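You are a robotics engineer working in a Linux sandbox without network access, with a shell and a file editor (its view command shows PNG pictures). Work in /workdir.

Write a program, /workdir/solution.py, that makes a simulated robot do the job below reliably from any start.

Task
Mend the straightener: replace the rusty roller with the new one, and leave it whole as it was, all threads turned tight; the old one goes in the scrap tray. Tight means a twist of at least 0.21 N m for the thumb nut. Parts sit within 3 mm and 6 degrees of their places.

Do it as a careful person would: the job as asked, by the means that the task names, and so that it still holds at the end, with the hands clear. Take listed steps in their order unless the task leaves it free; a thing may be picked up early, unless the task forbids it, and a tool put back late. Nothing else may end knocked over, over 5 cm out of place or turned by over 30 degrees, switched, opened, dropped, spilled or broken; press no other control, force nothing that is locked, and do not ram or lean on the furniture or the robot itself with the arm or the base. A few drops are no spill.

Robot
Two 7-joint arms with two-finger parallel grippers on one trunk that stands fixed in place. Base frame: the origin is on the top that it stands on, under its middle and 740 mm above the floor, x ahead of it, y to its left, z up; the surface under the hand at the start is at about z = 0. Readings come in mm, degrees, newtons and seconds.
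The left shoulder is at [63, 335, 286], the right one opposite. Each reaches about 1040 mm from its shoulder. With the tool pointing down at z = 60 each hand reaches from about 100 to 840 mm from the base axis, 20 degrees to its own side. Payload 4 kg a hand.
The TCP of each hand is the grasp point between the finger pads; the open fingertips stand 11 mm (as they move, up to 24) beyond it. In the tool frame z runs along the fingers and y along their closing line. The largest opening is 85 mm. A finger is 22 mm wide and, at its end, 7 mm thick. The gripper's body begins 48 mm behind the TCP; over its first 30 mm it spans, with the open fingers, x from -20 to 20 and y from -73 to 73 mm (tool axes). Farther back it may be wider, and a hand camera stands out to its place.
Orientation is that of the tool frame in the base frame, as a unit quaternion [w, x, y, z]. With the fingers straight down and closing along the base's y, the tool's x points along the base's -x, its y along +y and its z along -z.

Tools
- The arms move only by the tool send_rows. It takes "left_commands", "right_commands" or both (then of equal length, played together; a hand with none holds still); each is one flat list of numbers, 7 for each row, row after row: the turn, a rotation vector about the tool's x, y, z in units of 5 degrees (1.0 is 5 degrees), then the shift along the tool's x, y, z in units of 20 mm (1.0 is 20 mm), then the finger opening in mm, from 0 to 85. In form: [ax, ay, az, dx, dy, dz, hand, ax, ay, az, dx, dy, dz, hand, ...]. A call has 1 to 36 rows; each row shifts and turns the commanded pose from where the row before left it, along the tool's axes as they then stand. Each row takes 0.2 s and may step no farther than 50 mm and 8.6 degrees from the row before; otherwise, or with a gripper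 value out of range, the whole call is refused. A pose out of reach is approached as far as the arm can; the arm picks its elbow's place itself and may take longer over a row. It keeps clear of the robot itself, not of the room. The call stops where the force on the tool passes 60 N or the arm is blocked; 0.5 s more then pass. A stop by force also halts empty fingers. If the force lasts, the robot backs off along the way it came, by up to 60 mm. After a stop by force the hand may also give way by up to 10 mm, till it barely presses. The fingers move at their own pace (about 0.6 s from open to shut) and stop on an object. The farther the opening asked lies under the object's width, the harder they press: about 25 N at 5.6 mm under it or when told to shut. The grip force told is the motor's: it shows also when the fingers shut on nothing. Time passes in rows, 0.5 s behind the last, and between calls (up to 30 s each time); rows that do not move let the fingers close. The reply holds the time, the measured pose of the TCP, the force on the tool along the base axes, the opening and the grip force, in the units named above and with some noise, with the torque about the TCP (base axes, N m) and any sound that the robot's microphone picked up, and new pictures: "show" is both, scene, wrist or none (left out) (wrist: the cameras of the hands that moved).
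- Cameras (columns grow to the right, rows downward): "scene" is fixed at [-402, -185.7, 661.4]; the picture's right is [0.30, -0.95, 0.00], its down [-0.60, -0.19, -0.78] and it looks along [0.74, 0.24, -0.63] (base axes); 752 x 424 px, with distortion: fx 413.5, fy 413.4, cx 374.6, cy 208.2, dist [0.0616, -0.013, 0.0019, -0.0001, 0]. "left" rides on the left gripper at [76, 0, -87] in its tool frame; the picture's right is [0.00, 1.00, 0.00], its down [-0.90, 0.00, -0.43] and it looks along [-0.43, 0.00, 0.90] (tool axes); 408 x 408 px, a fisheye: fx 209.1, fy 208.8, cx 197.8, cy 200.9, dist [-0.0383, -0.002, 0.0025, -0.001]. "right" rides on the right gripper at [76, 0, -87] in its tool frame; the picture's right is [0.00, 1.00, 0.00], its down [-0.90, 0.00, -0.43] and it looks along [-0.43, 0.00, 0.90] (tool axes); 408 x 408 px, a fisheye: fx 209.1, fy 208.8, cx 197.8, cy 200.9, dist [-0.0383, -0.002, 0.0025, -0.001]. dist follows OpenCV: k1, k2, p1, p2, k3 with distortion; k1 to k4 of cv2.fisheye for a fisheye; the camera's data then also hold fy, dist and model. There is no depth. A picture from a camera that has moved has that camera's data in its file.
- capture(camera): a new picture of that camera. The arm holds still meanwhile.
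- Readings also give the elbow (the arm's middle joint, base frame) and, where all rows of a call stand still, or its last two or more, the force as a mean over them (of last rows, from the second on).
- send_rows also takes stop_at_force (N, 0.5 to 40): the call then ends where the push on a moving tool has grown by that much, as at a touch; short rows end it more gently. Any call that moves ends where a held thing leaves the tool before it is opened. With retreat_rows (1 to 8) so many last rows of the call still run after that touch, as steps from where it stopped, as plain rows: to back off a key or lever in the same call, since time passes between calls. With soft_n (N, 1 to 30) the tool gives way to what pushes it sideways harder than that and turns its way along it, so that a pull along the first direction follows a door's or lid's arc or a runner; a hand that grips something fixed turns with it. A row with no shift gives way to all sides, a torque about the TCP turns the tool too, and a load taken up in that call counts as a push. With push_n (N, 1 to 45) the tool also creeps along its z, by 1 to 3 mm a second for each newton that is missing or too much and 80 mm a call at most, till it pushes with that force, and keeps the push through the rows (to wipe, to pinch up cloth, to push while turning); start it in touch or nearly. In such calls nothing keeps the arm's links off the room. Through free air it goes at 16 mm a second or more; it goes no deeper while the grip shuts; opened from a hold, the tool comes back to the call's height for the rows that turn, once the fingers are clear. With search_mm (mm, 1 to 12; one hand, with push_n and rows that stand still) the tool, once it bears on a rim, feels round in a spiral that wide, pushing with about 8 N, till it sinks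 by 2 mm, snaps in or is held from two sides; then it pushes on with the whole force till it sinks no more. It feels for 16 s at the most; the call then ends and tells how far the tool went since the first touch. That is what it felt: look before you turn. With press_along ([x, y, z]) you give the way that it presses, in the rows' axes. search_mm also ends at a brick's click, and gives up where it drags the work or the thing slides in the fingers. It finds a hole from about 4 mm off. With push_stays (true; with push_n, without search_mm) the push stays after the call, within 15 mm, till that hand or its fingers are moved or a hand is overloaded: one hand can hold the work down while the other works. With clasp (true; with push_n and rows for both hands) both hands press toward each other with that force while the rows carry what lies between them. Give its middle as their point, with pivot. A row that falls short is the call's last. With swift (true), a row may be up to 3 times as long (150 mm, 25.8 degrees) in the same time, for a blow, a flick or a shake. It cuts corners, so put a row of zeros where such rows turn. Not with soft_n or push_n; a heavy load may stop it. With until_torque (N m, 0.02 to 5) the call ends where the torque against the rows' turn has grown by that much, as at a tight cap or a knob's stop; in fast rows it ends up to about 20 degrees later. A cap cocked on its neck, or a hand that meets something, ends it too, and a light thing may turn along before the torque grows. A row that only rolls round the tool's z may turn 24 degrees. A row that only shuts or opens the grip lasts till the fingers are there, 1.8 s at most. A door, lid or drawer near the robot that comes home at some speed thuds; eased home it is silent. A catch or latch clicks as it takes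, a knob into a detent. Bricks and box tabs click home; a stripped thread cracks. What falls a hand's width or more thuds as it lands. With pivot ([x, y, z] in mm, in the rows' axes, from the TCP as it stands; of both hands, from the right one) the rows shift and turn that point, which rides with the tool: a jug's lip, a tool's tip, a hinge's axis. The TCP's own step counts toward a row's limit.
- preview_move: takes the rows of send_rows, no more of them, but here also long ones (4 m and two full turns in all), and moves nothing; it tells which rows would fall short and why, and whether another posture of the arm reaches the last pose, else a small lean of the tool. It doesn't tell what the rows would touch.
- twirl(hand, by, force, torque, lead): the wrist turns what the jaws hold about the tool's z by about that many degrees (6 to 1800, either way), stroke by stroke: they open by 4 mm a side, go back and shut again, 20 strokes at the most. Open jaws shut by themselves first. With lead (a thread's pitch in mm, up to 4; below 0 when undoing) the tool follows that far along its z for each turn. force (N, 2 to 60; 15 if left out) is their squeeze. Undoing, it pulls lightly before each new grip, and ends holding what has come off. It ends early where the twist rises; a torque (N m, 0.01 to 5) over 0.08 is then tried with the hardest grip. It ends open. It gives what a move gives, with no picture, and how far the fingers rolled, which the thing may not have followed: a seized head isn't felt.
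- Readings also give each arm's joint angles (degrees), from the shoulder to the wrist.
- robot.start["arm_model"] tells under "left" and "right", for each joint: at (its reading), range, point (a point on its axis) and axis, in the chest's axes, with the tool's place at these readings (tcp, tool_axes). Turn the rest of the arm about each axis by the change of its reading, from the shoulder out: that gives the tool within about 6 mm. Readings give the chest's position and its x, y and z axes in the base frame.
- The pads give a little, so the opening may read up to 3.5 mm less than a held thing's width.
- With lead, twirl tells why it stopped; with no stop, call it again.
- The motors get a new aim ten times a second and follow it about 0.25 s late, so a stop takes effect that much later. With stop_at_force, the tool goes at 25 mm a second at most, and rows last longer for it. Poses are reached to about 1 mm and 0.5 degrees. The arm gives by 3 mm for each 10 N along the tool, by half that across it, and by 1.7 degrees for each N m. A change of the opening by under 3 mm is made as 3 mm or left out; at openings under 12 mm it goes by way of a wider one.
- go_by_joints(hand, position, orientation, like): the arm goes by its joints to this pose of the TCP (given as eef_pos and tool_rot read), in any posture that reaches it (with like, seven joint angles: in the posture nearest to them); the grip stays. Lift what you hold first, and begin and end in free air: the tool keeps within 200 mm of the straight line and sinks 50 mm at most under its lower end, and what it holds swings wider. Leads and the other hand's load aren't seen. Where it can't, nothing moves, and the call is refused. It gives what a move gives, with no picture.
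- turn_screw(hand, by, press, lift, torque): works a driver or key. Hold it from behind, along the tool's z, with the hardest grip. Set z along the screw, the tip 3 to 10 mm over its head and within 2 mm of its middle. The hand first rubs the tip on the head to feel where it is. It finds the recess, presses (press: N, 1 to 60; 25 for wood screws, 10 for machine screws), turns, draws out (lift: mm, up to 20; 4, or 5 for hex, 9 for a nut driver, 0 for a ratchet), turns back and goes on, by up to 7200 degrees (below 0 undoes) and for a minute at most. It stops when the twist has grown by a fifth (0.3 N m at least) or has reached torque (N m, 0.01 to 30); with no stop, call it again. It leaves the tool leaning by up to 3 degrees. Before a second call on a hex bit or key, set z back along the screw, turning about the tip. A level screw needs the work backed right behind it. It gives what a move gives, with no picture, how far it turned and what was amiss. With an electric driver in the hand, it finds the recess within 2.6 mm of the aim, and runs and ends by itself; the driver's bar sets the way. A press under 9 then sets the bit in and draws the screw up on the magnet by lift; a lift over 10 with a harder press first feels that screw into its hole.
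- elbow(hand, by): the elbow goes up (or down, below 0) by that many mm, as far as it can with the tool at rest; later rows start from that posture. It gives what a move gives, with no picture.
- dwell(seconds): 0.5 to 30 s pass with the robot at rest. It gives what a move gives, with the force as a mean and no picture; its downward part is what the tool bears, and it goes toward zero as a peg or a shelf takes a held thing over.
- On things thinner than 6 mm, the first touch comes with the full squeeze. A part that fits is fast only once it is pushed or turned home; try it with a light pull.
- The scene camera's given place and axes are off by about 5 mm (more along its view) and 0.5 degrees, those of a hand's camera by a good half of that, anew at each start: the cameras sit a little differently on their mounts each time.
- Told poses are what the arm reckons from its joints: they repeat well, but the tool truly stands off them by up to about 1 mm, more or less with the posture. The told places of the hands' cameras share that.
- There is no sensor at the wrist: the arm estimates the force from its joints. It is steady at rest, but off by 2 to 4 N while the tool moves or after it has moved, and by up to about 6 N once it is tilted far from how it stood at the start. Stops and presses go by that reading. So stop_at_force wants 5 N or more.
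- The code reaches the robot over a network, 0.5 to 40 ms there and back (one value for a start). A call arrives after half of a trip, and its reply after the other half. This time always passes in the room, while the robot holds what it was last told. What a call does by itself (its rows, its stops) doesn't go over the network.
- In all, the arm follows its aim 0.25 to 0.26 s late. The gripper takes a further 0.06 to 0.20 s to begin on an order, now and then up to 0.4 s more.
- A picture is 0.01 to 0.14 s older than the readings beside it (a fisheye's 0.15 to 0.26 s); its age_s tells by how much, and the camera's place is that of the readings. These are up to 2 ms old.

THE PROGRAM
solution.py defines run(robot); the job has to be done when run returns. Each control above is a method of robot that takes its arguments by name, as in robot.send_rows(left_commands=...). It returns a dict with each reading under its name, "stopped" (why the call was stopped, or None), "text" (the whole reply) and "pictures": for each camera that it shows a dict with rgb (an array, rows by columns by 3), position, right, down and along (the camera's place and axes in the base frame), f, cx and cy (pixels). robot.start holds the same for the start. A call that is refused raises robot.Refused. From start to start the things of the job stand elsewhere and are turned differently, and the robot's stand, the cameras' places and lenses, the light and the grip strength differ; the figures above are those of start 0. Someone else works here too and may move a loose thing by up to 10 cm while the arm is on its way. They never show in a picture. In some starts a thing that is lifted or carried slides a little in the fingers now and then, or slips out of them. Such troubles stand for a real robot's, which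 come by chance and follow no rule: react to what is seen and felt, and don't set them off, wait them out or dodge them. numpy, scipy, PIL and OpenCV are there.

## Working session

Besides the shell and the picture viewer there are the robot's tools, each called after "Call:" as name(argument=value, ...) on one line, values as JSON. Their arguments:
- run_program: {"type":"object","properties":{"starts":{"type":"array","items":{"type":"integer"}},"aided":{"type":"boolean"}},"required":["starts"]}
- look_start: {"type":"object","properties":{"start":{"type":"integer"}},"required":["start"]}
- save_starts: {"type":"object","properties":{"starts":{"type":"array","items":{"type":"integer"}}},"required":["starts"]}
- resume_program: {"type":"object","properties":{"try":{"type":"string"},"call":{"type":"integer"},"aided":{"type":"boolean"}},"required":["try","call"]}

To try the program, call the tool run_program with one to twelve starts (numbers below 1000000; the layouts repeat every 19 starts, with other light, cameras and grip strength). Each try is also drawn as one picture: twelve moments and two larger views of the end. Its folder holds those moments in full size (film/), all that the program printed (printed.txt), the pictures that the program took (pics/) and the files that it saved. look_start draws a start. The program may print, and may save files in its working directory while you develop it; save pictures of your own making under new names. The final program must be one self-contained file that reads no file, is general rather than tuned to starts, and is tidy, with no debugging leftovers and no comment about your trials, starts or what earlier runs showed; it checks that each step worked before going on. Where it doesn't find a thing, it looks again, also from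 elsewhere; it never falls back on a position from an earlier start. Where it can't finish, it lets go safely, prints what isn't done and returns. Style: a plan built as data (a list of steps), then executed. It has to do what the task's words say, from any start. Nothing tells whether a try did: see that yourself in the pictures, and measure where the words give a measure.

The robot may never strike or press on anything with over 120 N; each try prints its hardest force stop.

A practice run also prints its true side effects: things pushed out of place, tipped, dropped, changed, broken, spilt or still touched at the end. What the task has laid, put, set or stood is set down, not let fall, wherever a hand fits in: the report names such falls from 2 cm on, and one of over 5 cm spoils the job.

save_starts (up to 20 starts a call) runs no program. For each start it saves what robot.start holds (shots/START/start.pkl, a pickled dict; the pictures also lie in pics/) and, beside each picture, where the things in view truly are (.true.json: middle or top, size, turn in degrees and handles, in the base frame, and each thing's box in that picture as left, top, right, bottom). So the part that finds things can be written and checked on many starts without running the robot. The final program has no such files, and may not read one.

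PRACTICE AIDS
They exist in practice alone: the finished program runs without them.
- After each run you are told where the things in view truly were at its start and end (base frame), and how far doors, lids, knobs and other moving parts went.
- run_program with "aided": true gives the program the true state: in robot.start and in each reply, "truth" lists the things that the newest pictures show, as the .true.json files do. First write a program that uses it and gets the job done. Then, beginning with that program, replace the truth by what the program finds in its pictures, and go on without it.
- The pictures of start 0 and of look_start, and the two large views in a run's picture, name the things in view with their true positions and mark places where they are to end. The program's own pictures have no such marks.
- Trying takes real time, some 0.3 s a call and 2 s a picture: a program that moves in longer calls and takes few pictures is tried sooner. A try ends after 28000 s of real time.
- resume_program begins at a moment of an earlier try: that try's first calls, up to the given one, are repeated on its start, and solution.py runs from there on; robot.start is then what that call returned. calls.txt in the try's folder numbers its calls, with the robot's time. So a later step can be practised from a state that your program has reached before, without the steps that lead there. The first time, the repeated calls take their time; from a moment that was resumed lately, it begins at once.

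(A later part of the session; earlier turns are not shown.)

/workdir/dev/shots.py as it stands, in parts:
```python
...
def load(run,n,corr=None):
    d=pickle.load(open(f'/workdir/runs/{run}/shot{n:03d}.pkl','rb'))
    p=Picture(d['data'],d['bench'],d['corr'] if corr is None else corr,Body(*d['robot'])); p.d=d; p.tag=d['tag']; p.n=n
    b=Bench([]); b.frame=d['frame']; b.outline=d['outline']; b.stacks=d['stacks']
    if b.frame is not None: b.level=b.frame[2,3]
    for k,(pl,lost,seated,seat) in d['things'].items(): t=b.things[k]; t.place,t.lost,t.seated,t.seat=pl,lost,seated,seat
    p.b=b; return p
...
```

Call:
run_program(starts=[153,154,155,156,157,158,159,160,161,162,163,164])

```text
start 153: the program ran to its end; ended at 1187 s after 434 calls; force stops 0; side effects: none; picture: runs/038_start153/film.png
truly, at the start (base frame, mm): roller middle [532.0, 129.0, 27.0], turned -165.0 degrees; roller middle [460.0, 111.0, 27.0], turned -165.0 degrees; roller middle [389.0, 92.0, 27.0], turned -165.0 degrees; roller middle [240.0, 251.0, 7.0], turned -154.0 degrees; roller middle [413.0, 144.0, 27.0], turned -165.0 degrees; bridge plate middle [455.0, 132.0, 69.0], turned -165.0 degrees; black washer middle [558.0, 182.0, 62.0], turned -165.0 degrees; black washer middle [341.0, 125.0, 62.0], turned -165.0 degrees; thumb nut middle [558.0, 182.0, 78.0], turned -165.0 degrees; thumb nut middle [341.0, 125.0, 79.0], turned 47.0 degrees; rusty roller middle [485.0, 163.0, 27.0], turned -165.0 degrees; scrap top [749.0, 123.0, -4.0], turned -163.0 degrees; leaflet middle [452.0, -134.0, 124.0], turned -175.0 degrees
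truly, at the end (base frame, mm): roller middle [532.0, 129.0, 27.0], turned -165.0 degrees; roller middle [460.0, 111.0, 27.0], turned -165.0 degrees; roller middle [389.0, 92.0, 27.0], turned -165.0 degrees; roller middle [485.0, 163.0, 27.0], turned -110.0 degrees; roller middle [413.0, 144.0, 27.0], turned -165.0 degrees; bridge plate middle [455.0, 132.0, 69.0], turned -165.0 degrees; black washer middle [557.0, 182.0, 62.0], turned -172.0 degrees; black washer middle [341.0, 126.0, 62.0], turned -167.0 degrees; thumb nut middle [558.0, 182.0, 78.0], turned -148.0 degrees; thumb nut middle [341.0, 125.0, 78.0], turned -136.0 degrees; rusty roller middle [752.0, 122.0, 11.0], turned 152.0 degrees; scrap top [749.0, 123.0, -4.0], turned -163.0 degrees; leaflet middle [452.0, -134.0, 124.0], turned -175.0 degrees
While trying to put the plate back: the plate slipped out of the fingers
The straightener is mended.

start 154: the program ran to its end; ended at 1106 s after 424 calls; force stops 0; side effects: none; picture: runs/038_start154/film.png
truly, at the start (base frame, mm): roller middle [332.0, -43.0, 30.0], turned -87.0 degrees; roller middle [336.0, -117.0, 30.0], turned -87.0 degrees; roller middle [339.0, -191.0, 30.0], turned -87.0 degrees; roller middle [355.0, -301.0, 10.0], turned 136.0 degrees; roller middle [293.0, -156.0, 30.0], turned -87.0 degrees; bridge plate middle [314.0, -118.0, 71.0], turned -87.0 degrees; black washer middle [286.0, -7.0, 65.0], turned -87.0 degrees; black washer middle [297.0, -231.0, 65.0], turned -87.0 degrees; thumb nut middle [286.0, -7.0, 81.0], turned -87.0 degrees; thumb nut middle [297.0, -231.0, 83.0], turned 127.0 degrees; rusty roller middle [290.0, -82.0, 30.0], turned -87.0 degrees; scrap top [311.0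, 226.0, -1.0], turned -85.0 degrees; leaflet middle [615.0, -184.0, 127.0], turned -77.0 degrees; scrap tray middle [311.0, 226.0, 12.0], turned -85.0 degrees
truly, at the end (base frame, mm): roller middle [332.0, -43.0, 30.0], turned -87.0 degrees; roller middle [336.0, -117.0, 30.0], turned -87.0 degrees; roller middle [339.0, -191.0, 30.0], turned -87.0 degrees; roller middle [290.0, -82.0, 30.0], turned 111.0 degrees; roller middle [293.0, -156.0, 30.0], turned -87.0 degrees; bridge plate middle [313.0, -118.0, 71.0], turned -87.0 degrees; black washer middle [286.0, -6.0, 65.0], turned -91.0 degrees; black washer middle [297.0, -231.0, 65.0], turned -99.0 degrees; thumb nut middle [286.0, -7.0, 81.0], turned -69.0 degrees; thumb nut middle [297.0, -231.0, 81.0], turned -103.0 degrees; rusty roller middle [311.0, 224.0, 14.0], turned -25.0 degrees; scrap top [311.0, 226.0, -1.0], turned -85.0 degrees
While trying to fit the new roller: the fingers missed the new roller
The straightener is mended.

start 155: the program ran to its end; ended at 1276 s after 503 calls; force stops 0; side effects: none; picture: runs/038_start155/film.png
truly, at the start (base frame, mm): roller middle [249.0, -112.0, 32.0], turned -98.0 degrees; roller middle [238.0, -185.0, 32.0], turned -98.0 degrees; roller middle [228.0, -259.0, 32.0], turned -98.0 degrees; roller middle [116.0, -260.0, 12.0], turned -12.0 degrees; roller middle [190.0, -216.0, 32.0], turned -98.0 degrees; bridge plate middle [217.0, -182.0, 74.0], turned -98.0 degrees; black washer middle [212.0, -68.0, 67.0], turned -98.0 degrees; black washer middle [179.0, -290.0, 67.0], turned -98.0 degrees; thumb nut middle [211.0, -68.0, 85.0], turned 6.0 degrees; thumb nut middle [179.0, -290.0, 84.0], turned 39.0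 degrees; rusty roller middle [200.0, -142.0, 32.0], turned -98.0 degrees; scrap top [217.0, 104.0, 1.0], turned -127.0 degrees; leaflet middle [519.0, -313.0, 130.0], turned -103.0 degrees
truly, at the end (base frame, mm): roller middle [200.0, -142.0, 32.0], turned 160.0 degrees; roller middle [190.0, -216.0, 32.0], turned -98.0 degrees; bridge plate middle [217.0, -182.0, 74.0], turned -98.0 degrees; black washer middle [211.0, -68.0, 67.0], turned -91.0 degrees; black washer middle [178.0, -289.0, 67.0], turned -100.0 degrees; thumb nut middle [211.0, -68.0, 84.0], turned -24.0 degrees; thumb nut middle [179.0, -290.0, 84.0], turned 104.0 degrees; rusty roller middle [216.0, 102.0, 16.0], turned -57.0 degrees; scrap top [217.0, 104.0, 1.0], turned -127.0 degrees
While trying to screw the second nut tight: the second nut slipped out of the fingers
The straightener is mended.

start 156: the program ran to its end; ended at 1238 s after 451 calls; force stops 0; side effects: none; picture: runs/038_start156/film.png
truly, at the start (base frame, mm): roller middle [272.0, 133.0, 25.0], turned -103.0 degrees; roller middle [256.0, 61.0, 25.0], turned -103.0 degrees; roller middle [239.0, -11.0, 25.0], turned -103.0 degrees; roller middle [98.0, -1.0, 5.0], turned 74.0 degrees; roller middle [204.0, 35.0, 25.0], turned -103.0 degrees; bridge plate middle [234.0, 66.0, 67.0], turned -103.0 degrees; black washer middle [238.0, 180.0, 61.0], turned -103.0 degrees; black washer middle [187.0, -38.0, 61.0], turned -103.0 degrees; thumb nut middle [238.0, 180.0, 77.0], turned 60.0 degrees; thumb nut middle [187.0, -38.0, 77.0], turned -103.0 degrees; rusty roller middle [221.0, 107.0, 25.0], turned -103.0 degrees; scrap top [367.0, 325.0, -6.0], turned -89.0 degrees; leaflet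 middle [496.0, -35.0, 123.0], turned -93.0 degrees; scrap tray middle [367.0, 325.0, 8.0], turned -89.0 degrees
truly, at the end (base frame, mm): roller middle [272.0, 133.0, 25.0], turned -103.0 degrees; roller middle [256.0, 61.0, 25.0], turned -103.0 degrees; roller middle [239.0, -11.0, 25.0], turned -103.0 degrees; roller middle [221.0, 107.0, 25.0], turned 146.0 degrees; roller middle [204.0, 35.0, 25.0], turned -103.0 degrees; bridge plate middle [234.0, 66.0, 67.0], turned -103.0 degrees; black washer middle [238.0, 180.0, 61.0], turned -117.0 degrees; black washer middle [187.0, -38.0, 61.0], turned -104.0 degrees; thumb nut middle [238.0, 180.0, 77.0], turned -151.0 degrees; thumb nut middle [187.0, -38.0, 77.0], turned -82.0 degrees; rusty roller middle [366.0, 323.0, 9.0], turned -12.0 degrees; scrap top [367.0, 325.0, -6.0], turned -89.0 degrees
The straightener is mended.

start 157: the program ran to its end; ended at 1201 s after 430 calls; force stops 0; side effects: none; picture: runs/038_start157/film.png
truly, at the start (base frame, mm): roller middle [561.0, 70.0, 25.0], turned -170.0 degrees; roller middle [488.0, 57.0, 25.0], turned -170.0 degrees; roller middle [415.0, 43.0, 25.0], turned -170.0 degrees; roller middle [249.0, -97.0, 5.0], turned 172.0 degrees; roller middle [443.0, 93.0, 25.0], turned -170.0 degrees; bridge plate middle [484.0, 78.0, 67.0], turned -170.0 degrees; black washer middle [590.0, 120.0, 61.0], turned -170.0 degrees; black washer middle [370.0, 80.0, 61.0], turned -170.0 degrees; thumb nut middle [590.0, 120.0, 78.0], turned -163.0 degrees; thumb nut middle [370.0, 80.0, 77.0], turned -170.0 degrees; rusty roller middle [516.0, 107.0, 25.0], turned -170.0 degrees; scrap top [856.0, 185.0, -6.0], turned -172.0 degrees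; leaflet middle [485.0, -214.0, 123.0], turned -166.0 degrees
truly, at the end (base frame, mm): roller middle [561.0, 70.0, 25.0], turned -170.0 degrees; roller middle [488.0, 57.0, 25.0], turned -170.0 degrees; roller middle [415.0, 43.0, 25.0], turned -170.0 degrees; roller middle [516.0, 107.0, 25.0], turned -116.0 degrees; roller middle [443.0, 93.0, 25.0], turned -170.0 degrees; bridge plate middle [484.0, 79.0, 67.0], turned -170.0 degrees; black washer middle [590.0, 121.0, 60.0], turned -169.0 degrees; black washer middle [370.0, 80.0, 60.0], turned -157.0 degrees; thumb nut middle [590.0, 120.0, 77.0], turned 171.0 degrees; thumb nut middle [370.0, 80.0, 77.0], turned -163.0 degrees; rusty roller middle [835.0, 185.0, 9.0], turned 27.0 degrees; scrap top [856.0, 185.0, -6.0], turned -172.0 degrees; leaflet middle [485.0, -214.0, 123.0], turned -166.0 degrees
While trying to fit the new roller: the fingers missed the new roller
The straightener is mended.

start 158: the program ran to its end; ended at 1151 s after 434 calls; force stops 0; side effects: none; picture: runs/038_start158/film.png
truly, at the start (base frame, mm): roller middle [246.0, 80.0, 26.0], turned -104.0 degrees; bronze collar middle [246.0, 80.0, 45.0], turned -104.0 degrees; roller middle [228.0, 8.0, 26.0], turned -104.0 degrees; bronze collar middle [228.0, 8.0, 45.0], turned -104.0 degrees; roller middle [209.0, -64.0, 26.0], turned -104.0 degrees; bronze collar middle [209.0, -64.0, 45.0], turned -104.0 degrees; roller middle [127.0, -218.0, 6.0], turned 180.0 degrees; roller middle [176.0, -17.0, 26.0], turned -104.0 degrees; bronze collar middle [176.0, -17.0, 45.0], turned -104.0 degrees; bridge plate middle [206.0, 13.0, 67.0], turned -104.0 degrees; black washer middle [213.0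, 127.0, 61.0], turned -104.0 degrees; black washer middle [157.0, -90.0, 61.0], turned -104.0 degrees; thumb nut middle [213.0, 127.0, 77.0], turned -104.0 degrees; thumb nut middle [157.0, -90.0, 78.0], turned 53.0 degrees; rusty roller middle [194.0, 55.0, 26.0], turned -104.0 degrees; scrap top [377.0, 292.0, -5.0], turned -83.0 degrees
truly, at the end (base frame, mm): roller middle [209.0, -64.0, 26.0], turned -104.0 degrees; roller middle [194.0, 54.0, 26.0], turned 156.0 degrees; roller middle [176.0, -17.0, 26.0], turned -104.0 degrees; bronze collar middle [176.0, -17.0, 45.0], turned -104.0 degrees; bridge plate middle [206.0, 14.0, 67.0], turned -104.0 degrees; black washer middle [212.0, 128.0, 61.0], turned -104.0 degrees; black washer middle [157.0, -90.0, 61.0], turned -89.0 degrees; thumb nut middle [213.0, 127.0, 77.0], turned -92.0 degrees; thumb nut middle [157.0, -90.0, 77.0], turned 73.0 degrees; rusty roller middle [378.0, 290.0, 10.0], turned -114.0 degrees; scrap top [377.0, 292.0, -5.0], turned -83.0 degrees
The straightener is mended.

start 159: the program ran to its end; ended at 1076 s after 402 calls; force stops 0; side effects: none; picture: runs/038_start159/film.png
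truly, at the start (base frame, mm): roller middle [488.0, -43.0, 31.0], turned 176.0 degrees; roller middle [414.0, -38.0, 31.0], turned 176.0 degrees; roller middle [340.0, -32.0, 31.0], turned 176.0 degrees; roller middle [282.0, 95.0, 11.0], turned -90.0 degrees; bronze collar middle [454.0, 3.0, 50.0], turned 176.0 degrees; roller middle [380.0, 9.0, 31.0], turned 176.0 degrees; bronze collar middle [380.0, 9.0, 50.0], turned 176.0 degrees; bridge plate middle [415.0, -16.0, 72.0], turned 176.0 degrees; black washer middle [529.0, -2.0, 66.0], turned 176.0 degrees; black washer middle [305.0, 14.0, 66.0], turned 176.0 degrees; thumb nut middle [529.0, -2.0, 84.0], turned -174.0 degrees; thumb nut middle [305.0, 14.0, 85.0], turned 103.0 degrees; rusty roller middle [454.0, 3.0, 31.0], turned 176.0 degrees; scrap top [721.0, -143.0, 0.0], turned -148.0 degrees; leaflet middle [387.0, -253.0, 128.0], turned 172.0 degrees; scrap tray middle [721.0, -143.0, 13.0], turned -148.0 degrees
truly, at the end (base frame, mm): roller middle [488.0, -43.0, 31.0], turned 176.0 degrees; roller middle [414.0, -38.0, 31.0], turned 176.0 degrees; roller middle [340.0, -32.0, 31.0], turned 176.0 degrees; roller middle [454.0, 4.0, 31.0], turned -160.0 degrees; bronze collar middle [454.0, 3.0, 50.0], turned 172.0 degrees; roller middle [380.0, 9.0, 31.0], turned 176.0 degrees; bronze collar middle [380.0, 9.0, 50.0], turned 176.0 degrees; bridge plate middle [416.0, -16.0, 73.0], turned 176.0 degrees; black washer middle [528.0, -2.0, 66.0], turned 176.0 degrees; black washer middle [305.0, 14.0, 66.0], turned 132.0 degrees; thumb nut middle [529.0, -2.0, 82.0], turned 161.0 degrees; thumb nut middle [305.0, 14.0, 82.0], turned -105.0 degrees; rusty roller middle [722.0, -143.0, 15.0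], turned -163.0 degrees; scrap top [721.0, -143.0, 0.0], turned -148.0 degrees; leaflet middle [387.0, -253.0, 128.0], turned 172.0 degrees
The straightener is mended.

start 160: the program ran to its end; ended at 1173 s after 460 calls; force stops 0; side effects: none; picture: runs/038_start160/film.png
truly, at the start (base frame, mm): roller middle [532.0, -38.0, 29.0], turned 177.0 degrees; roller middle [458.0, -35.0, 29.0], turned 177.0 degrees; roller middle [384.0, -31.0, 29.0], turned 177.0 degrees; roller middle [260.0, -54.0, 9.0], turned -88.0 degrees; roller middle [423.0, 11.0, 29.0], turned 177.0 degrees; bridge plate middle [459.0, -13.0, 71.0], turned 177.0 degrees; black washer middle [572.0, 4.0, 64.0], turned 177.0 degrees; black washer middle [348.0, 15.0, 64.0], turned 177.0 degrees; thumb nut middle [572.0, 4.0, 81.0], turned 177.0 degrees; thumb nut middle [348.0, 15.0, 82.0], turned -78.0 degrees; rusty roller middle [497.0, 8.0, 29.0], turned 177.0 degrees; scrap top [742.0, -86.0, -2.0], turned 164.0 degrees; leaflet middle [437.0, -347.0, 127.0], turned 177.0 degrees; scrap tray middle [742.0, -86.0, 12.0], turned 164.0 degrees
truly, at the end (base frame, mm): roller middle [532.0, -38.0, 29.0], turned 177.0 degrees; roller middle [458.0, -35.0, 29.0], turned 177.0 degrees; roller middle [384.0, -31.0, 29.0], turned 177.0 degrees; roller middle [497.0, 8.0, 29.0], turned -149.0 degrees; roller middle [423.0, 11.0, 29.0], turned 177.0 degrees; bridge plate middle [460.0, -12.0, 71.0], turned 177.0 degrees; black washer middle [573.0, 4.0, 64.0], turned 175.0 degrees; black washer middle [348.0, 15.0, 64.0], turned -180.0 degrees; thumb nut middle [572.0, 4.0, 81.0], turned -164.0 degrees; thumb nut middle [348.0, 15.0, 81.0], turned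 -113.0 degrees; rusty roller middle [742.0, -86.0, 13.0], turned 0.0 degrees; scrap top [742.0, -86.0, -2.0], turned 164.0 degrees; leaflet middle [437.0, -347.0, 127.0], turned 177.0 degrees
The straightener is mended.

start 161: the program ran to its end; ended at 1167 s after 420 calls; force stops 0; side effects: none; picture: runs/038_start161/film.png
truly, at the start (base frame, mm): roller middle [334.0, 111.0, 27.0], turned -131.0 degrees; roller middle [285.0, 55.0, 27.0], turned -131.0 degrees; roller middle [236.0, 0.0, 27.0], turned -131.0 degrees; roller middle [75.0, -69.0, 7.0], turned -12.0 degrees; roller middle [228.0, 56.0, 27.0], turned -131.0 degrees; bridge plate middle [269.0, 69.0, 68.0], turned -131.0 degrees; black washer middle [326.0, 168.0, 62.0], turned -131.0 degrees; black washer middle [178.0, 0.0, 62.0], turned -131.0 degrees; thumb nut middle [326.0, 168.0, 79.0], turned -17.0 degrees; thumb nut middle [178.0, 0.0, 79.0], turned -32.0 degrees; rusty roller middle [277.0, 112.0, 27.0], turned -131.0 degrees; scrap top [523.0, 135.0, -4.0], turned -151.0 degrees; leaflet middle [443.0, -240.0, 124.0], turned -130.0 degrees; scrap tray middle [523.0, 135.0, 9.0], turned -151.0 degrees
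truly, at the end (base frame, mm): roller middle [334.0, 111.0, 27.0], turned -131.0 degrees; roller middle [285.0, 55.0, 27.0], turned -131.0 degrees; roller middle [236.0, 0.0, 27.0], turned -131.0 degrees; roller middle [276.0, 112.0, 27.0], turned 72.0 degrees; roller middle [228.0, 56.0, 27.0], turned -131.0 degrees; bridge plate middle [269.0, 70.0, 69.0], turned -132.0 degrees; black washer middle [326.0, 169.0, 62.0], turned -134.0 degrees; black washer middle [178.0, 0.0, 62.0], turned -137.0 degrees; thumb nut middle [326.0, 168.0, 78.0], turned -13.0 degrees; thumb nut middle [178.0, 0.0, 78.0], turned -22.0 degrees; rusty roller middle [524.0, 135.0, 11.0], turned -136.0 degrees; scrap top [523.0, 135.0, -4.0], turned -151.0 degrees; leaflet middle [443.0, -240.0, 124.0], turned -130.0 degrees
The straightener is mended.

start 162: the program ran to its end; ended at 1076 s after 416 calls; force stops 0; side effects: none; picture: runs/038_start162/film.png
truly, at the start (base frame, mm): roller middle [338.0, -85.0, 31.0], turned -91.0 degrees; roller middle [337.0, -159.0, 31.0], turned -91.0 degrees; roller middle [336.0, -233.0, 31.0], turned -91.0 degrees; roller middle [148.0, -140.0, 11.0], turned -83.0 degrees; roller middle [292.0, -196.0, 31.0], turned -91.0 degrees; bridge plate middle [315.0, -159.0, 73.0], turned -91.0 degrees; black washer middle [294.0, -47.0, 67.0], turned -91.0 degrees; black washer middle [291.0, -271.0, 67.0], turned -91.0 degrees; thumb nut middle [294.0, -47.0, 83.0], turned -91.0 degrees; thumb nut middle [291.0, -271.0, 85.0], turned -168.0 degrees; rusty roller middle [293.0, -122.0, 31.0], turned -91.0 degrees; scrap top [426.0, 212.0, 0.0], turned -120.0 degrees; leaflet middle [611.0, -122.0, 129.0], turned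 -95.0 degrees; scrap tray middle [426.0, 212.0, 14.0], turned -120.0 degrees
truly, at the end (base frame, mm): roller middle [338.0, -85.0, 31.0], turned -91.0 degrees; roller middle [337.0, -159.0, 31.0], turned -91.0 degrees; roller middle [336.0, -233.0, 31.0], turned -91.0 degrees; roller middle [293.0, -122.0, 31.0], turned -91.0 degrees; roller middle [292.0, -196.0, 31.0], turned -91.0 degrees; bridge plate middle [314.0, -159.0, 73.0], turned -91.0 degrees; black washer middle [294.0, -47.0, 67.0], turned -92.0 degrees; black washer middle [291.0, -271.0, 67.0], turned -92.0 degrees; thumb nut middle [294.0, -47.0, 83.0], turned -98.0 degrees; thumb nut middle [291.0, -271.0, 83.0], turned -40.0 degrees; rusty roller middle [424.0, 213.0, 15.0], turned -15.0 degrees; scrap top [426.0, 212.0, 0.0], turned -120.0 degrees
The straightener is mended.

start 163: the program ran to its end; ended at 1604 s after 584 calls; force stops 0; side effects: none; picture: runs/038_start163/film.png
truly, at the start (base frame, mm): roller middle [285.0, 170.0, 27.0], turned -105.0 degrees; roller middle [266.0, 98.0, 27.0], turned -105.0 degrees; roller middle [247.0, 27.0, 27.0], turned -105.0 degrees; roller middle [111.0, 18.0, 7.0], turned 75.0 degrees; roller middle [214.0, 73.0, 27.0], turned -105.0 degrees; bridge plate middle [245.0, 104.0, 69.0], turned -105.0 degrees; black washer middle [252.0, 218.0, 63.0], turned -105.0 degrees; black washer middle [195.0, 1.0, 63.0], turned -105.0 degrees; thumb nut middle [252.0, 218.0, 79.0], turned -105.0 degrees; thumb nut middle [195.0, 1.0, 80.0], turned 4.0 degrees; rusty roller middle [233.0, 145.0, 27.0], turned -105.0 degrees; scrap top [353.0, 371.0, -4.0], turned -101.0 degrees; leaflet middle [506.0, 9.0, 125.0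], turned -86.0 degrees; scrap tray middle [353.0, 371.0, 10.0], turned -101.0 degrees
truly, at the end (base frame, mm): roller middle [285.0, 170.0, 27.0], turned -105.0 degrees; roller middle [266.0, 98.0, 27.0], turned -105.0 degrees; roller middle [247.0, 27.0, 27.0], turned -105.0 degrees; roller middle [232.0, 145.0, 27.0], turned 140.0 degrees; roller middle [214.0, 73.0, 27.0], turned -105.0 degrees; bronze collar middle [214.0, 73.0, 47.0], turned -105.0 degrees; bridge plate middle [244.0, 104.0, 69.0], turned -105.0 degrees; black washer middle [194.0, 1.0, 63.0], turned -91.0 degrees; thumb nut middle [252.0, 218.0, 79.0], turned -97.0 degrees; thumb nut middle [195.0, 1.0, 79.0], turned -26.0 degrees; rusty roller middle [353.0, 370.0, 11.0], turned 49.0 degrees; scrap top [353.0, 371.0, -4.0], turned -101.0 degrees
While trying to screw the first nut tight: the second nut is nowhere to be seen
While trying to screw the second nut tight: the second nut did not stay where it was put
The straightener is mended.

start 164: the program ran to its end; ended at 1164 s after 404 calls; force stops 0; side effects: none; picture: runs/038_start164/film.png
truly, at the start (base frame, mm): roller middle [227.0, 72.0, 30.0], turned -75.0 degrees; roller middle [246.0, 0.0, 30.0], turned -75.0 degrees; roller middle [265.0, -72.0, 30.0], turned -75.0 degrees; roller middle [99.0, -215.0, 10.0], turned -155.0 degrees; roller middle [213.0, -47.0, 30.0], turned -75.0 degrees; bridge plate middle [224.0, -6.0, 71.0], turned -75.0 degrees; black washer middle [175.0, 97.0, 65.0], turned -75.0 degrees; black washer middle [232.0, -120.0, 65.0], turned -75.0 degrees; thumb nut middle [175.0, 97.0, 81.0], turned -75.0 degrees; thumb nut middle [232.0, -120.0, 81.0],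 turned -75.0 degrees; rusty roller middle [194.0, 25.0, 30.0], turned -75.0 degrees; scrap top [255.0, 354.0, -1.0], turned -60.0 degrees; leaflet middle [481.0, 52.0, 127.0], turned -79.0 degrees; scrap tray middle [255.0, 354.0, 12.0], turned -60.0 degrees
truly, at the end (base frame, mm): roller middle [227.0, 72.0, 30.0], turned -75.0 degrees; roller middle [246.0, 0.0, 30.0], turned -75.0 degrees; roller middle [265.0, -72.0, 30.0], turned -75.0 degrees; roller middle [194.0, 24.0, 30.0], turned 72.0 degrees; roller middle [213.0, -47.0, 30.0], turned -75.0 degrees; bridge plate middle [225.0, -6.0, 71.0], turned -75.0 degrees; black washer middle [174.0, 98.0, 65.0], turned -77.0 degrees; black washer middle [231.0, -119.0, 65.0], turned -76.0 degrees; thumb nut middle [175.0, 97.0, 81.0], turned -66.0 degrees; thumb nut middle [232.0, -120.0, 81.0], turned -52.0 degrees; rusty roller middle [254.0, 352.0, 14.0], turned -104.0 degrees; scrap top [255.0, 354.0, -1.0], turned -60.0 degrees
The straightener is mended.
```

View /workdir/runs/038_start163/film.png

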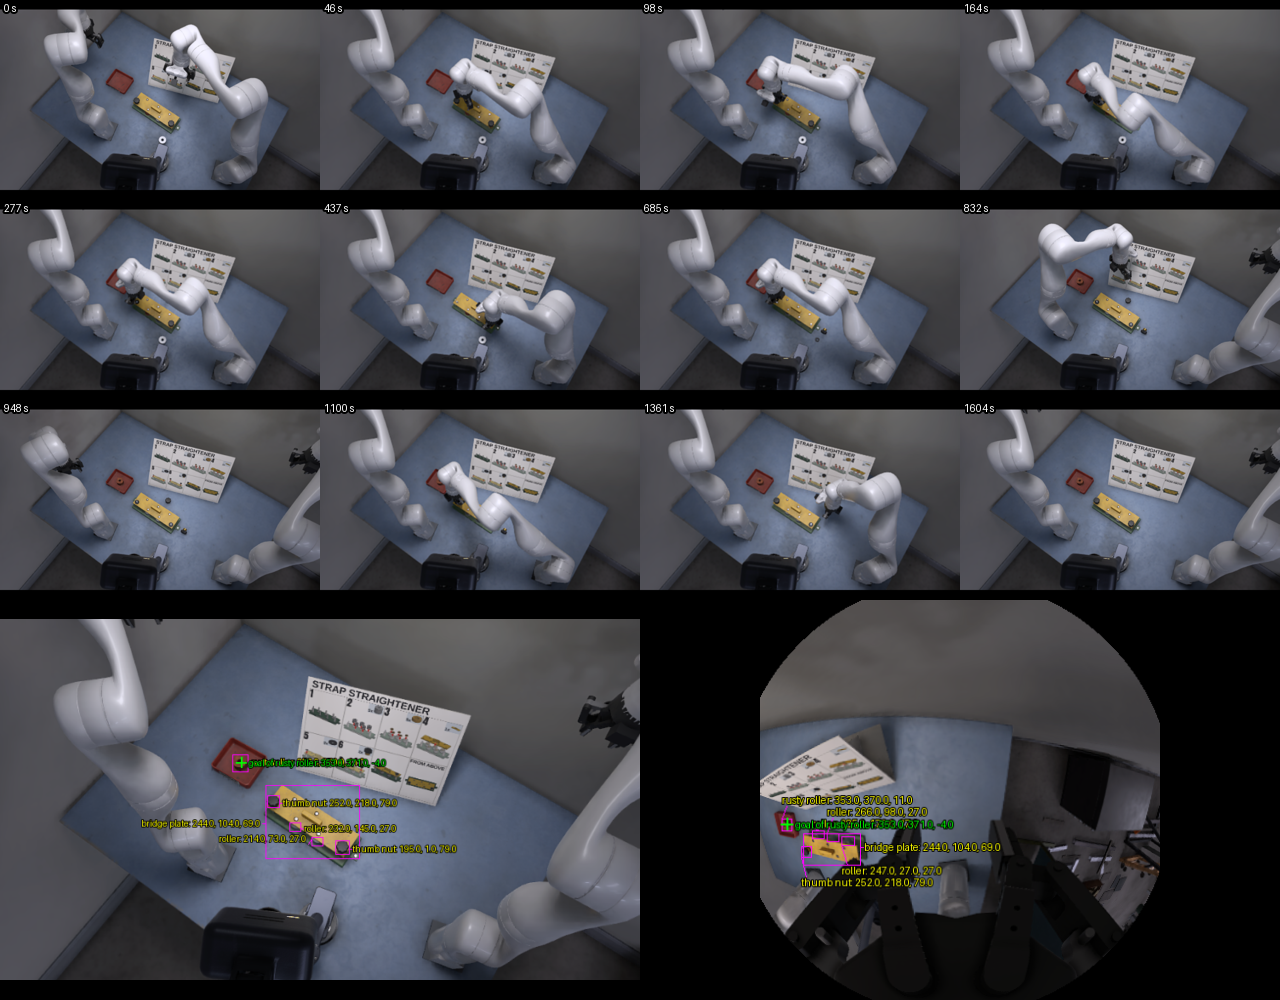

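```bash
cd /workdir && ls runs/038_start163 runs/038_start163/film; ls runs/038_start163/pics | grep png | tail -60 | tr '\n' ' '; echo; cat runs/038_start163/printed.txt; grep -n -i -E "twirl|thud|crack" runs/038_start163/calls.txt | cut -c1-220 | tail -30; for s in 153 155; do echo == $s; grep -c -i -E "thud|crack" runs/038_start$s/calls.txt; done; head -c 600 runs/038_start163/calls.txt
```

```text
runs/038_start163:
calls.txt
film
film.png
pics
printed.txt
solution.py

runs/038_start163/film:
00_0s.png
01_46s.png
02_98s.png
03_164s.png
04_277s.png
05_437s.png
06_685s.png
07_832s.png
08_948s.png
09_1100s.png
10_1361s.png
11_1604s.png
348_right.png 352_right.png 355_right.png 358_right.png 359_scene.png 362_right.png 365_right.png 368_right.png 369_scene.png 372_right.png 375_right.png 379_left.png 380_scene.png 383_left.png 386_left.png 389_left.png 390_scene.png 393_left.png 396_left.png 400_right.png 401_scene.png 404_right.png 407_right.png 410_right.png 411_scene.png 414_right.png 417_right.png 421_left.png 422_scene.png 427_left.png 430_left.png 435_left.png 436_scene.png 441_left.png 444_left.png 449_left.png 450_scene.png 455_left.png 458_left.png 462_left.png 466_left.png 469_left.png 474_right.png 483_right.png 522_right.png 526_right.png 533_right.png 538_right.png 543_right.png 546_right.png 549_right.png 552_right.png 560_right.png 565_right.png 572_left.png 581_left.png 586_left.png 592_right.png 602_right.png 637_right.png 
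While trying to screw the first nut tight: the second nut is nowhere to be seen
While trying to screw the second nut tight: the second nut did not stay where it was put
The straightener is mended.
== 153
0
== 155
0
1 1.3 s send_rows
2 2.8 s send_rows
3 3.8 s dwell
4 3.8 s capture
5 4.9 s dwell
6 4.9 s capture
7 4.9 s capture
8 13.7 s go_by_joints
9 15.2 s go_by_joints
10 16.2 s dwell
11 16.2 s capture
12 21.6 s go_by_joints
13 22.6 s dwell
14 22.6 s capture
15 22.6 s capture
16 29.5 s go_by_joints
17 30.5 s dwell
18 30.5 s capture
19 35.4 s go_by_joints
20 36.4 s dwell
21 36.4 s capture
22 40.7 s go_by_joints
23 41.7 s dwell
24 41.7 s capture
25 46.5 s go_by_joints
26 47.5 s dwell
27 47.5 s capture
28 49.7 s send_rows
29 52.0 s go_by_joints
30 56.1 s send_rows
31 57.6 s send_rows
32 58.3 s send_rows
33 6
```

```bash
cd /workdir && ls runs/038_start163/pics | grep png | head -70 | tr '\n' ' '; python3 - <<'E'
from PIL import Image, ImageDraw
import glob,os
d='runs/038_start163/pics/'
names=['348_right','352_right','355_right','474_right','483_right','522_right','526_right','533_right','538_right','543_right','546_right','549_right','552_right','560_right','565_right','572_left','581_left','586_left','592_right','637_right']
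W=320
im=Image.new('RGB',(W*5,W*4))
for i,n in enumerate(names):
    t=Image.open(d+n+'.png').convert('RGB').resize((W,W))
    ImageDraw.Draw(t).text((4,4),n,fill=(255,255,0))
    im.paste(t,((i%5)*W,(i//5)*W))
im.save('dev/m038_163.png')
E
```

```text
000_left.png 000_right.png 000_scene.png 004_left.png 006_right.png 007_scene.png 012_right.png 016_right.png 017_scene.png 021_right.png 025_right.png 029_right.png 033_right.png 047_left.png 051_left.png 061_right.png 065_right.png 107_right.png 112_right.png 118_right.png 126_right.png 131_right.png 138_right.png 141_right.png 172_right.png 177_right.png 182_right.png 190_right.png 195_right.png 200_right.png 209_right.png 214_right.png 217_right.png 221_right.png 229_right.png 234_right.png 238_right.png 247_right.png 252_right.png 258_right.png 265_right.png 270_right.png 275_right.png 283_right.png 288_right.png 292_right.png 301_right.png 306_right.png 311_right.png 320_right.png 325_right.png 329_right.png 337_right.png 343_right.png 348_right.png 352_right.png 355_right.png 358_right.png 359_scene.png 362_right.png 365_right.png 368_right.png 369_scene.png 372_right.png 375_right.png 379_left.png 380_scene.png 383_left.png 386_left.png 389_left.png 
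```

View /workdir/dev/m038_163.png

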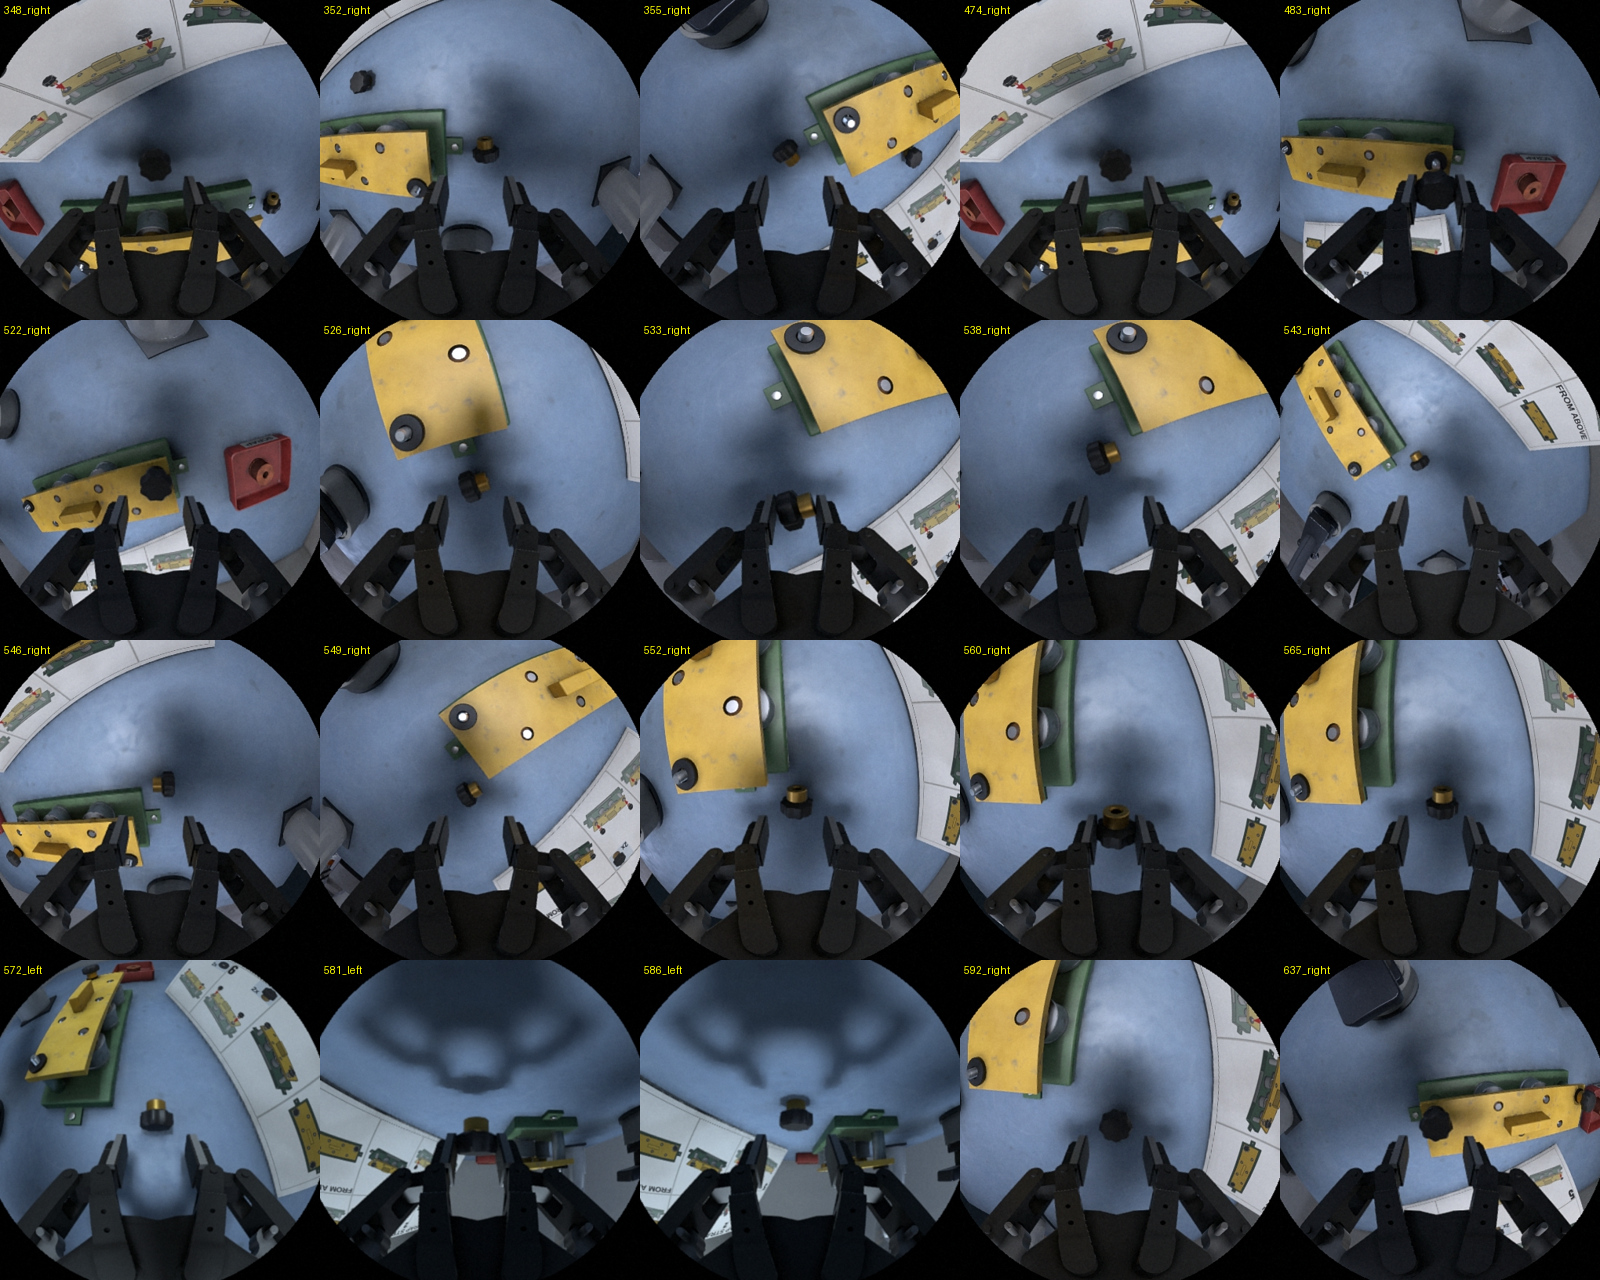

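```bash
cd /workdir && python3 - <<'E'
from PIL import Image, ImageDraw
d='runs/038_start163/pics/'
names=['172','177','182','190','195','200','209','214','217','221','229','234','258','265','283','292','301','311','329','337']
W=320
im=Image.new('RGB',(W*5,W*4))
for i,n in enumerate(names):
    t=Image.open(d+n+'_right.png').convert('RGB').resize((W,W))
    ImageDraw.Draw(t).text((4,4),n,fill=(255,255,0))
    im.paste(t,((i%5)*W,(i//5)*W))
im.save('dev/m038_163b.png')
E
```

```text
(no output)
```

View /workdir/dev/m038_163b.png

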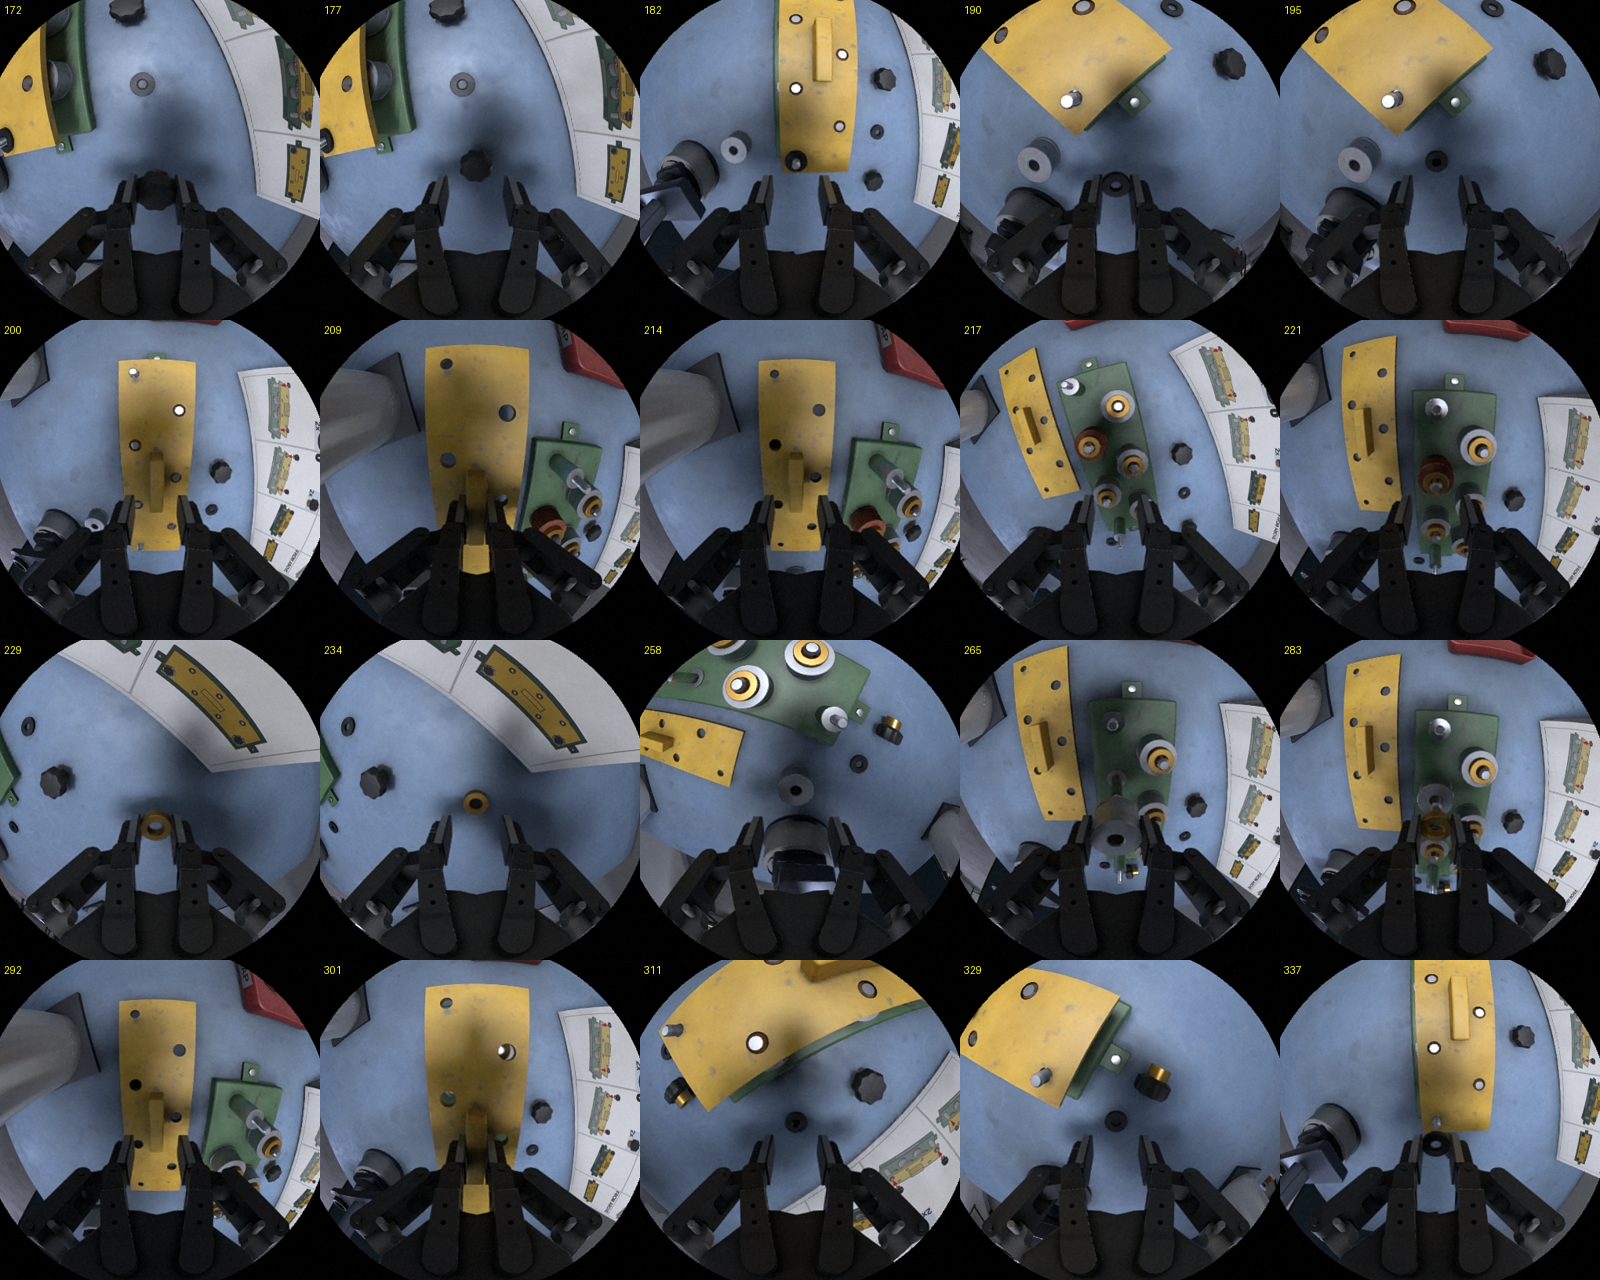

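```bash
cd /workdir && python3 - <<'E'
from PIL import Image, ImageDraw
import json
d='runs/038_start163/pics/'
names=['234','238','247','252','258','270','275','288']
W=408
im=Image.new('RGB',(W*4,W*2))
for i,n in enumerate(names):
    t=Image.open(d+n+'_right.png').convert('RGB')
    ImageDraw.Draw(t).text((4,4),n,fill=(255,255,0))
    im.paste(t,((i%4)*W,(i//4)*W))
    try:
        j=json.load(open(d+n+'_right.json')); print(n,{k:j[k] for k in j if k in('position','t','time')})
    except Exception as e: print(e)
im.save('dev/m038_163c.png')
E
sed -n 205,245p runs/038_start163/calls.txt | tr '\n' ';'; grep -n -E "TRAVEL|CLEAR|def travel|def go|def rise" solution.py | head -30
```

```text
234 {'position': [413.9, -137.2, 145.2]}
238 {'position': [255.4, 232.5, 189.7]}
247 {'position': [293.6, 301.6, 174.4]}
252 {'position': [294.7, 301.6, 175.9]}
258 {'position': [199.6, 29.8, 170.6]}
270 {'position': [260.1, 230.9, 189.9]}
275 {'position': [285.3, -173.0, 145.8]}
288 {'position': [250.4, 220.4, 195.4]}
205 551.4 s send_rows;206 552.4 s dwell;207 552.4 s capture;208 553.4 s send_rows;209 558.1 s send_rows;210 561.0 s send_rows;211 562.0 s dwell;212 562.0 s capture;213 564.8 s send_rows;214 577.0 s go_by_joints;215 577.8 s send_rows;216 578.8 s dwell;217 578.8 s capture;218 579.6 s send_rows;219 583.5 s send_rows;220 585.1 s send_rows;221 588.4 s send_rows;222 592.3 s go_by_joints;223 593.3 s dwell;224 593.3 s capture;225 594.0 s send_rows;226 601.4 s send_rows;227 603.3 s send_rows;228 604.3 s dwell;229 604.3 s capture;230 606.6 s send_rows;231 614.6 s go_by_joints;232 615.6 s dwell;233 615.6 s capture;234 616.4 s send_rows;235 619.1 s send_rows;236 620.5 s send_rows;237 622.8 s send_rows;238 624.1 s send_rows;239 631.6 s go_by_joints;240 632.6 s dwell;241 632.6 s capture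;242 633.4 s send_rows;243 637.5 s send_rows;244 639.0 s send_rows;245 640.0 s dwell;1252:SURVEY_HEIGHT, SEARCH_HEIGHT, OVER_PLATE, CLEAR_HEIGHT, CLOSE_HEIGHT = 400.0, 190.0, 150.0, 135.0, 90.0
1290:    def go(self, hand, target):
1311:    def travel(self, hand, target):
1558:            low = self.bench.level + CLEAR_HEIGHT - hand.aim[2, 3]
```

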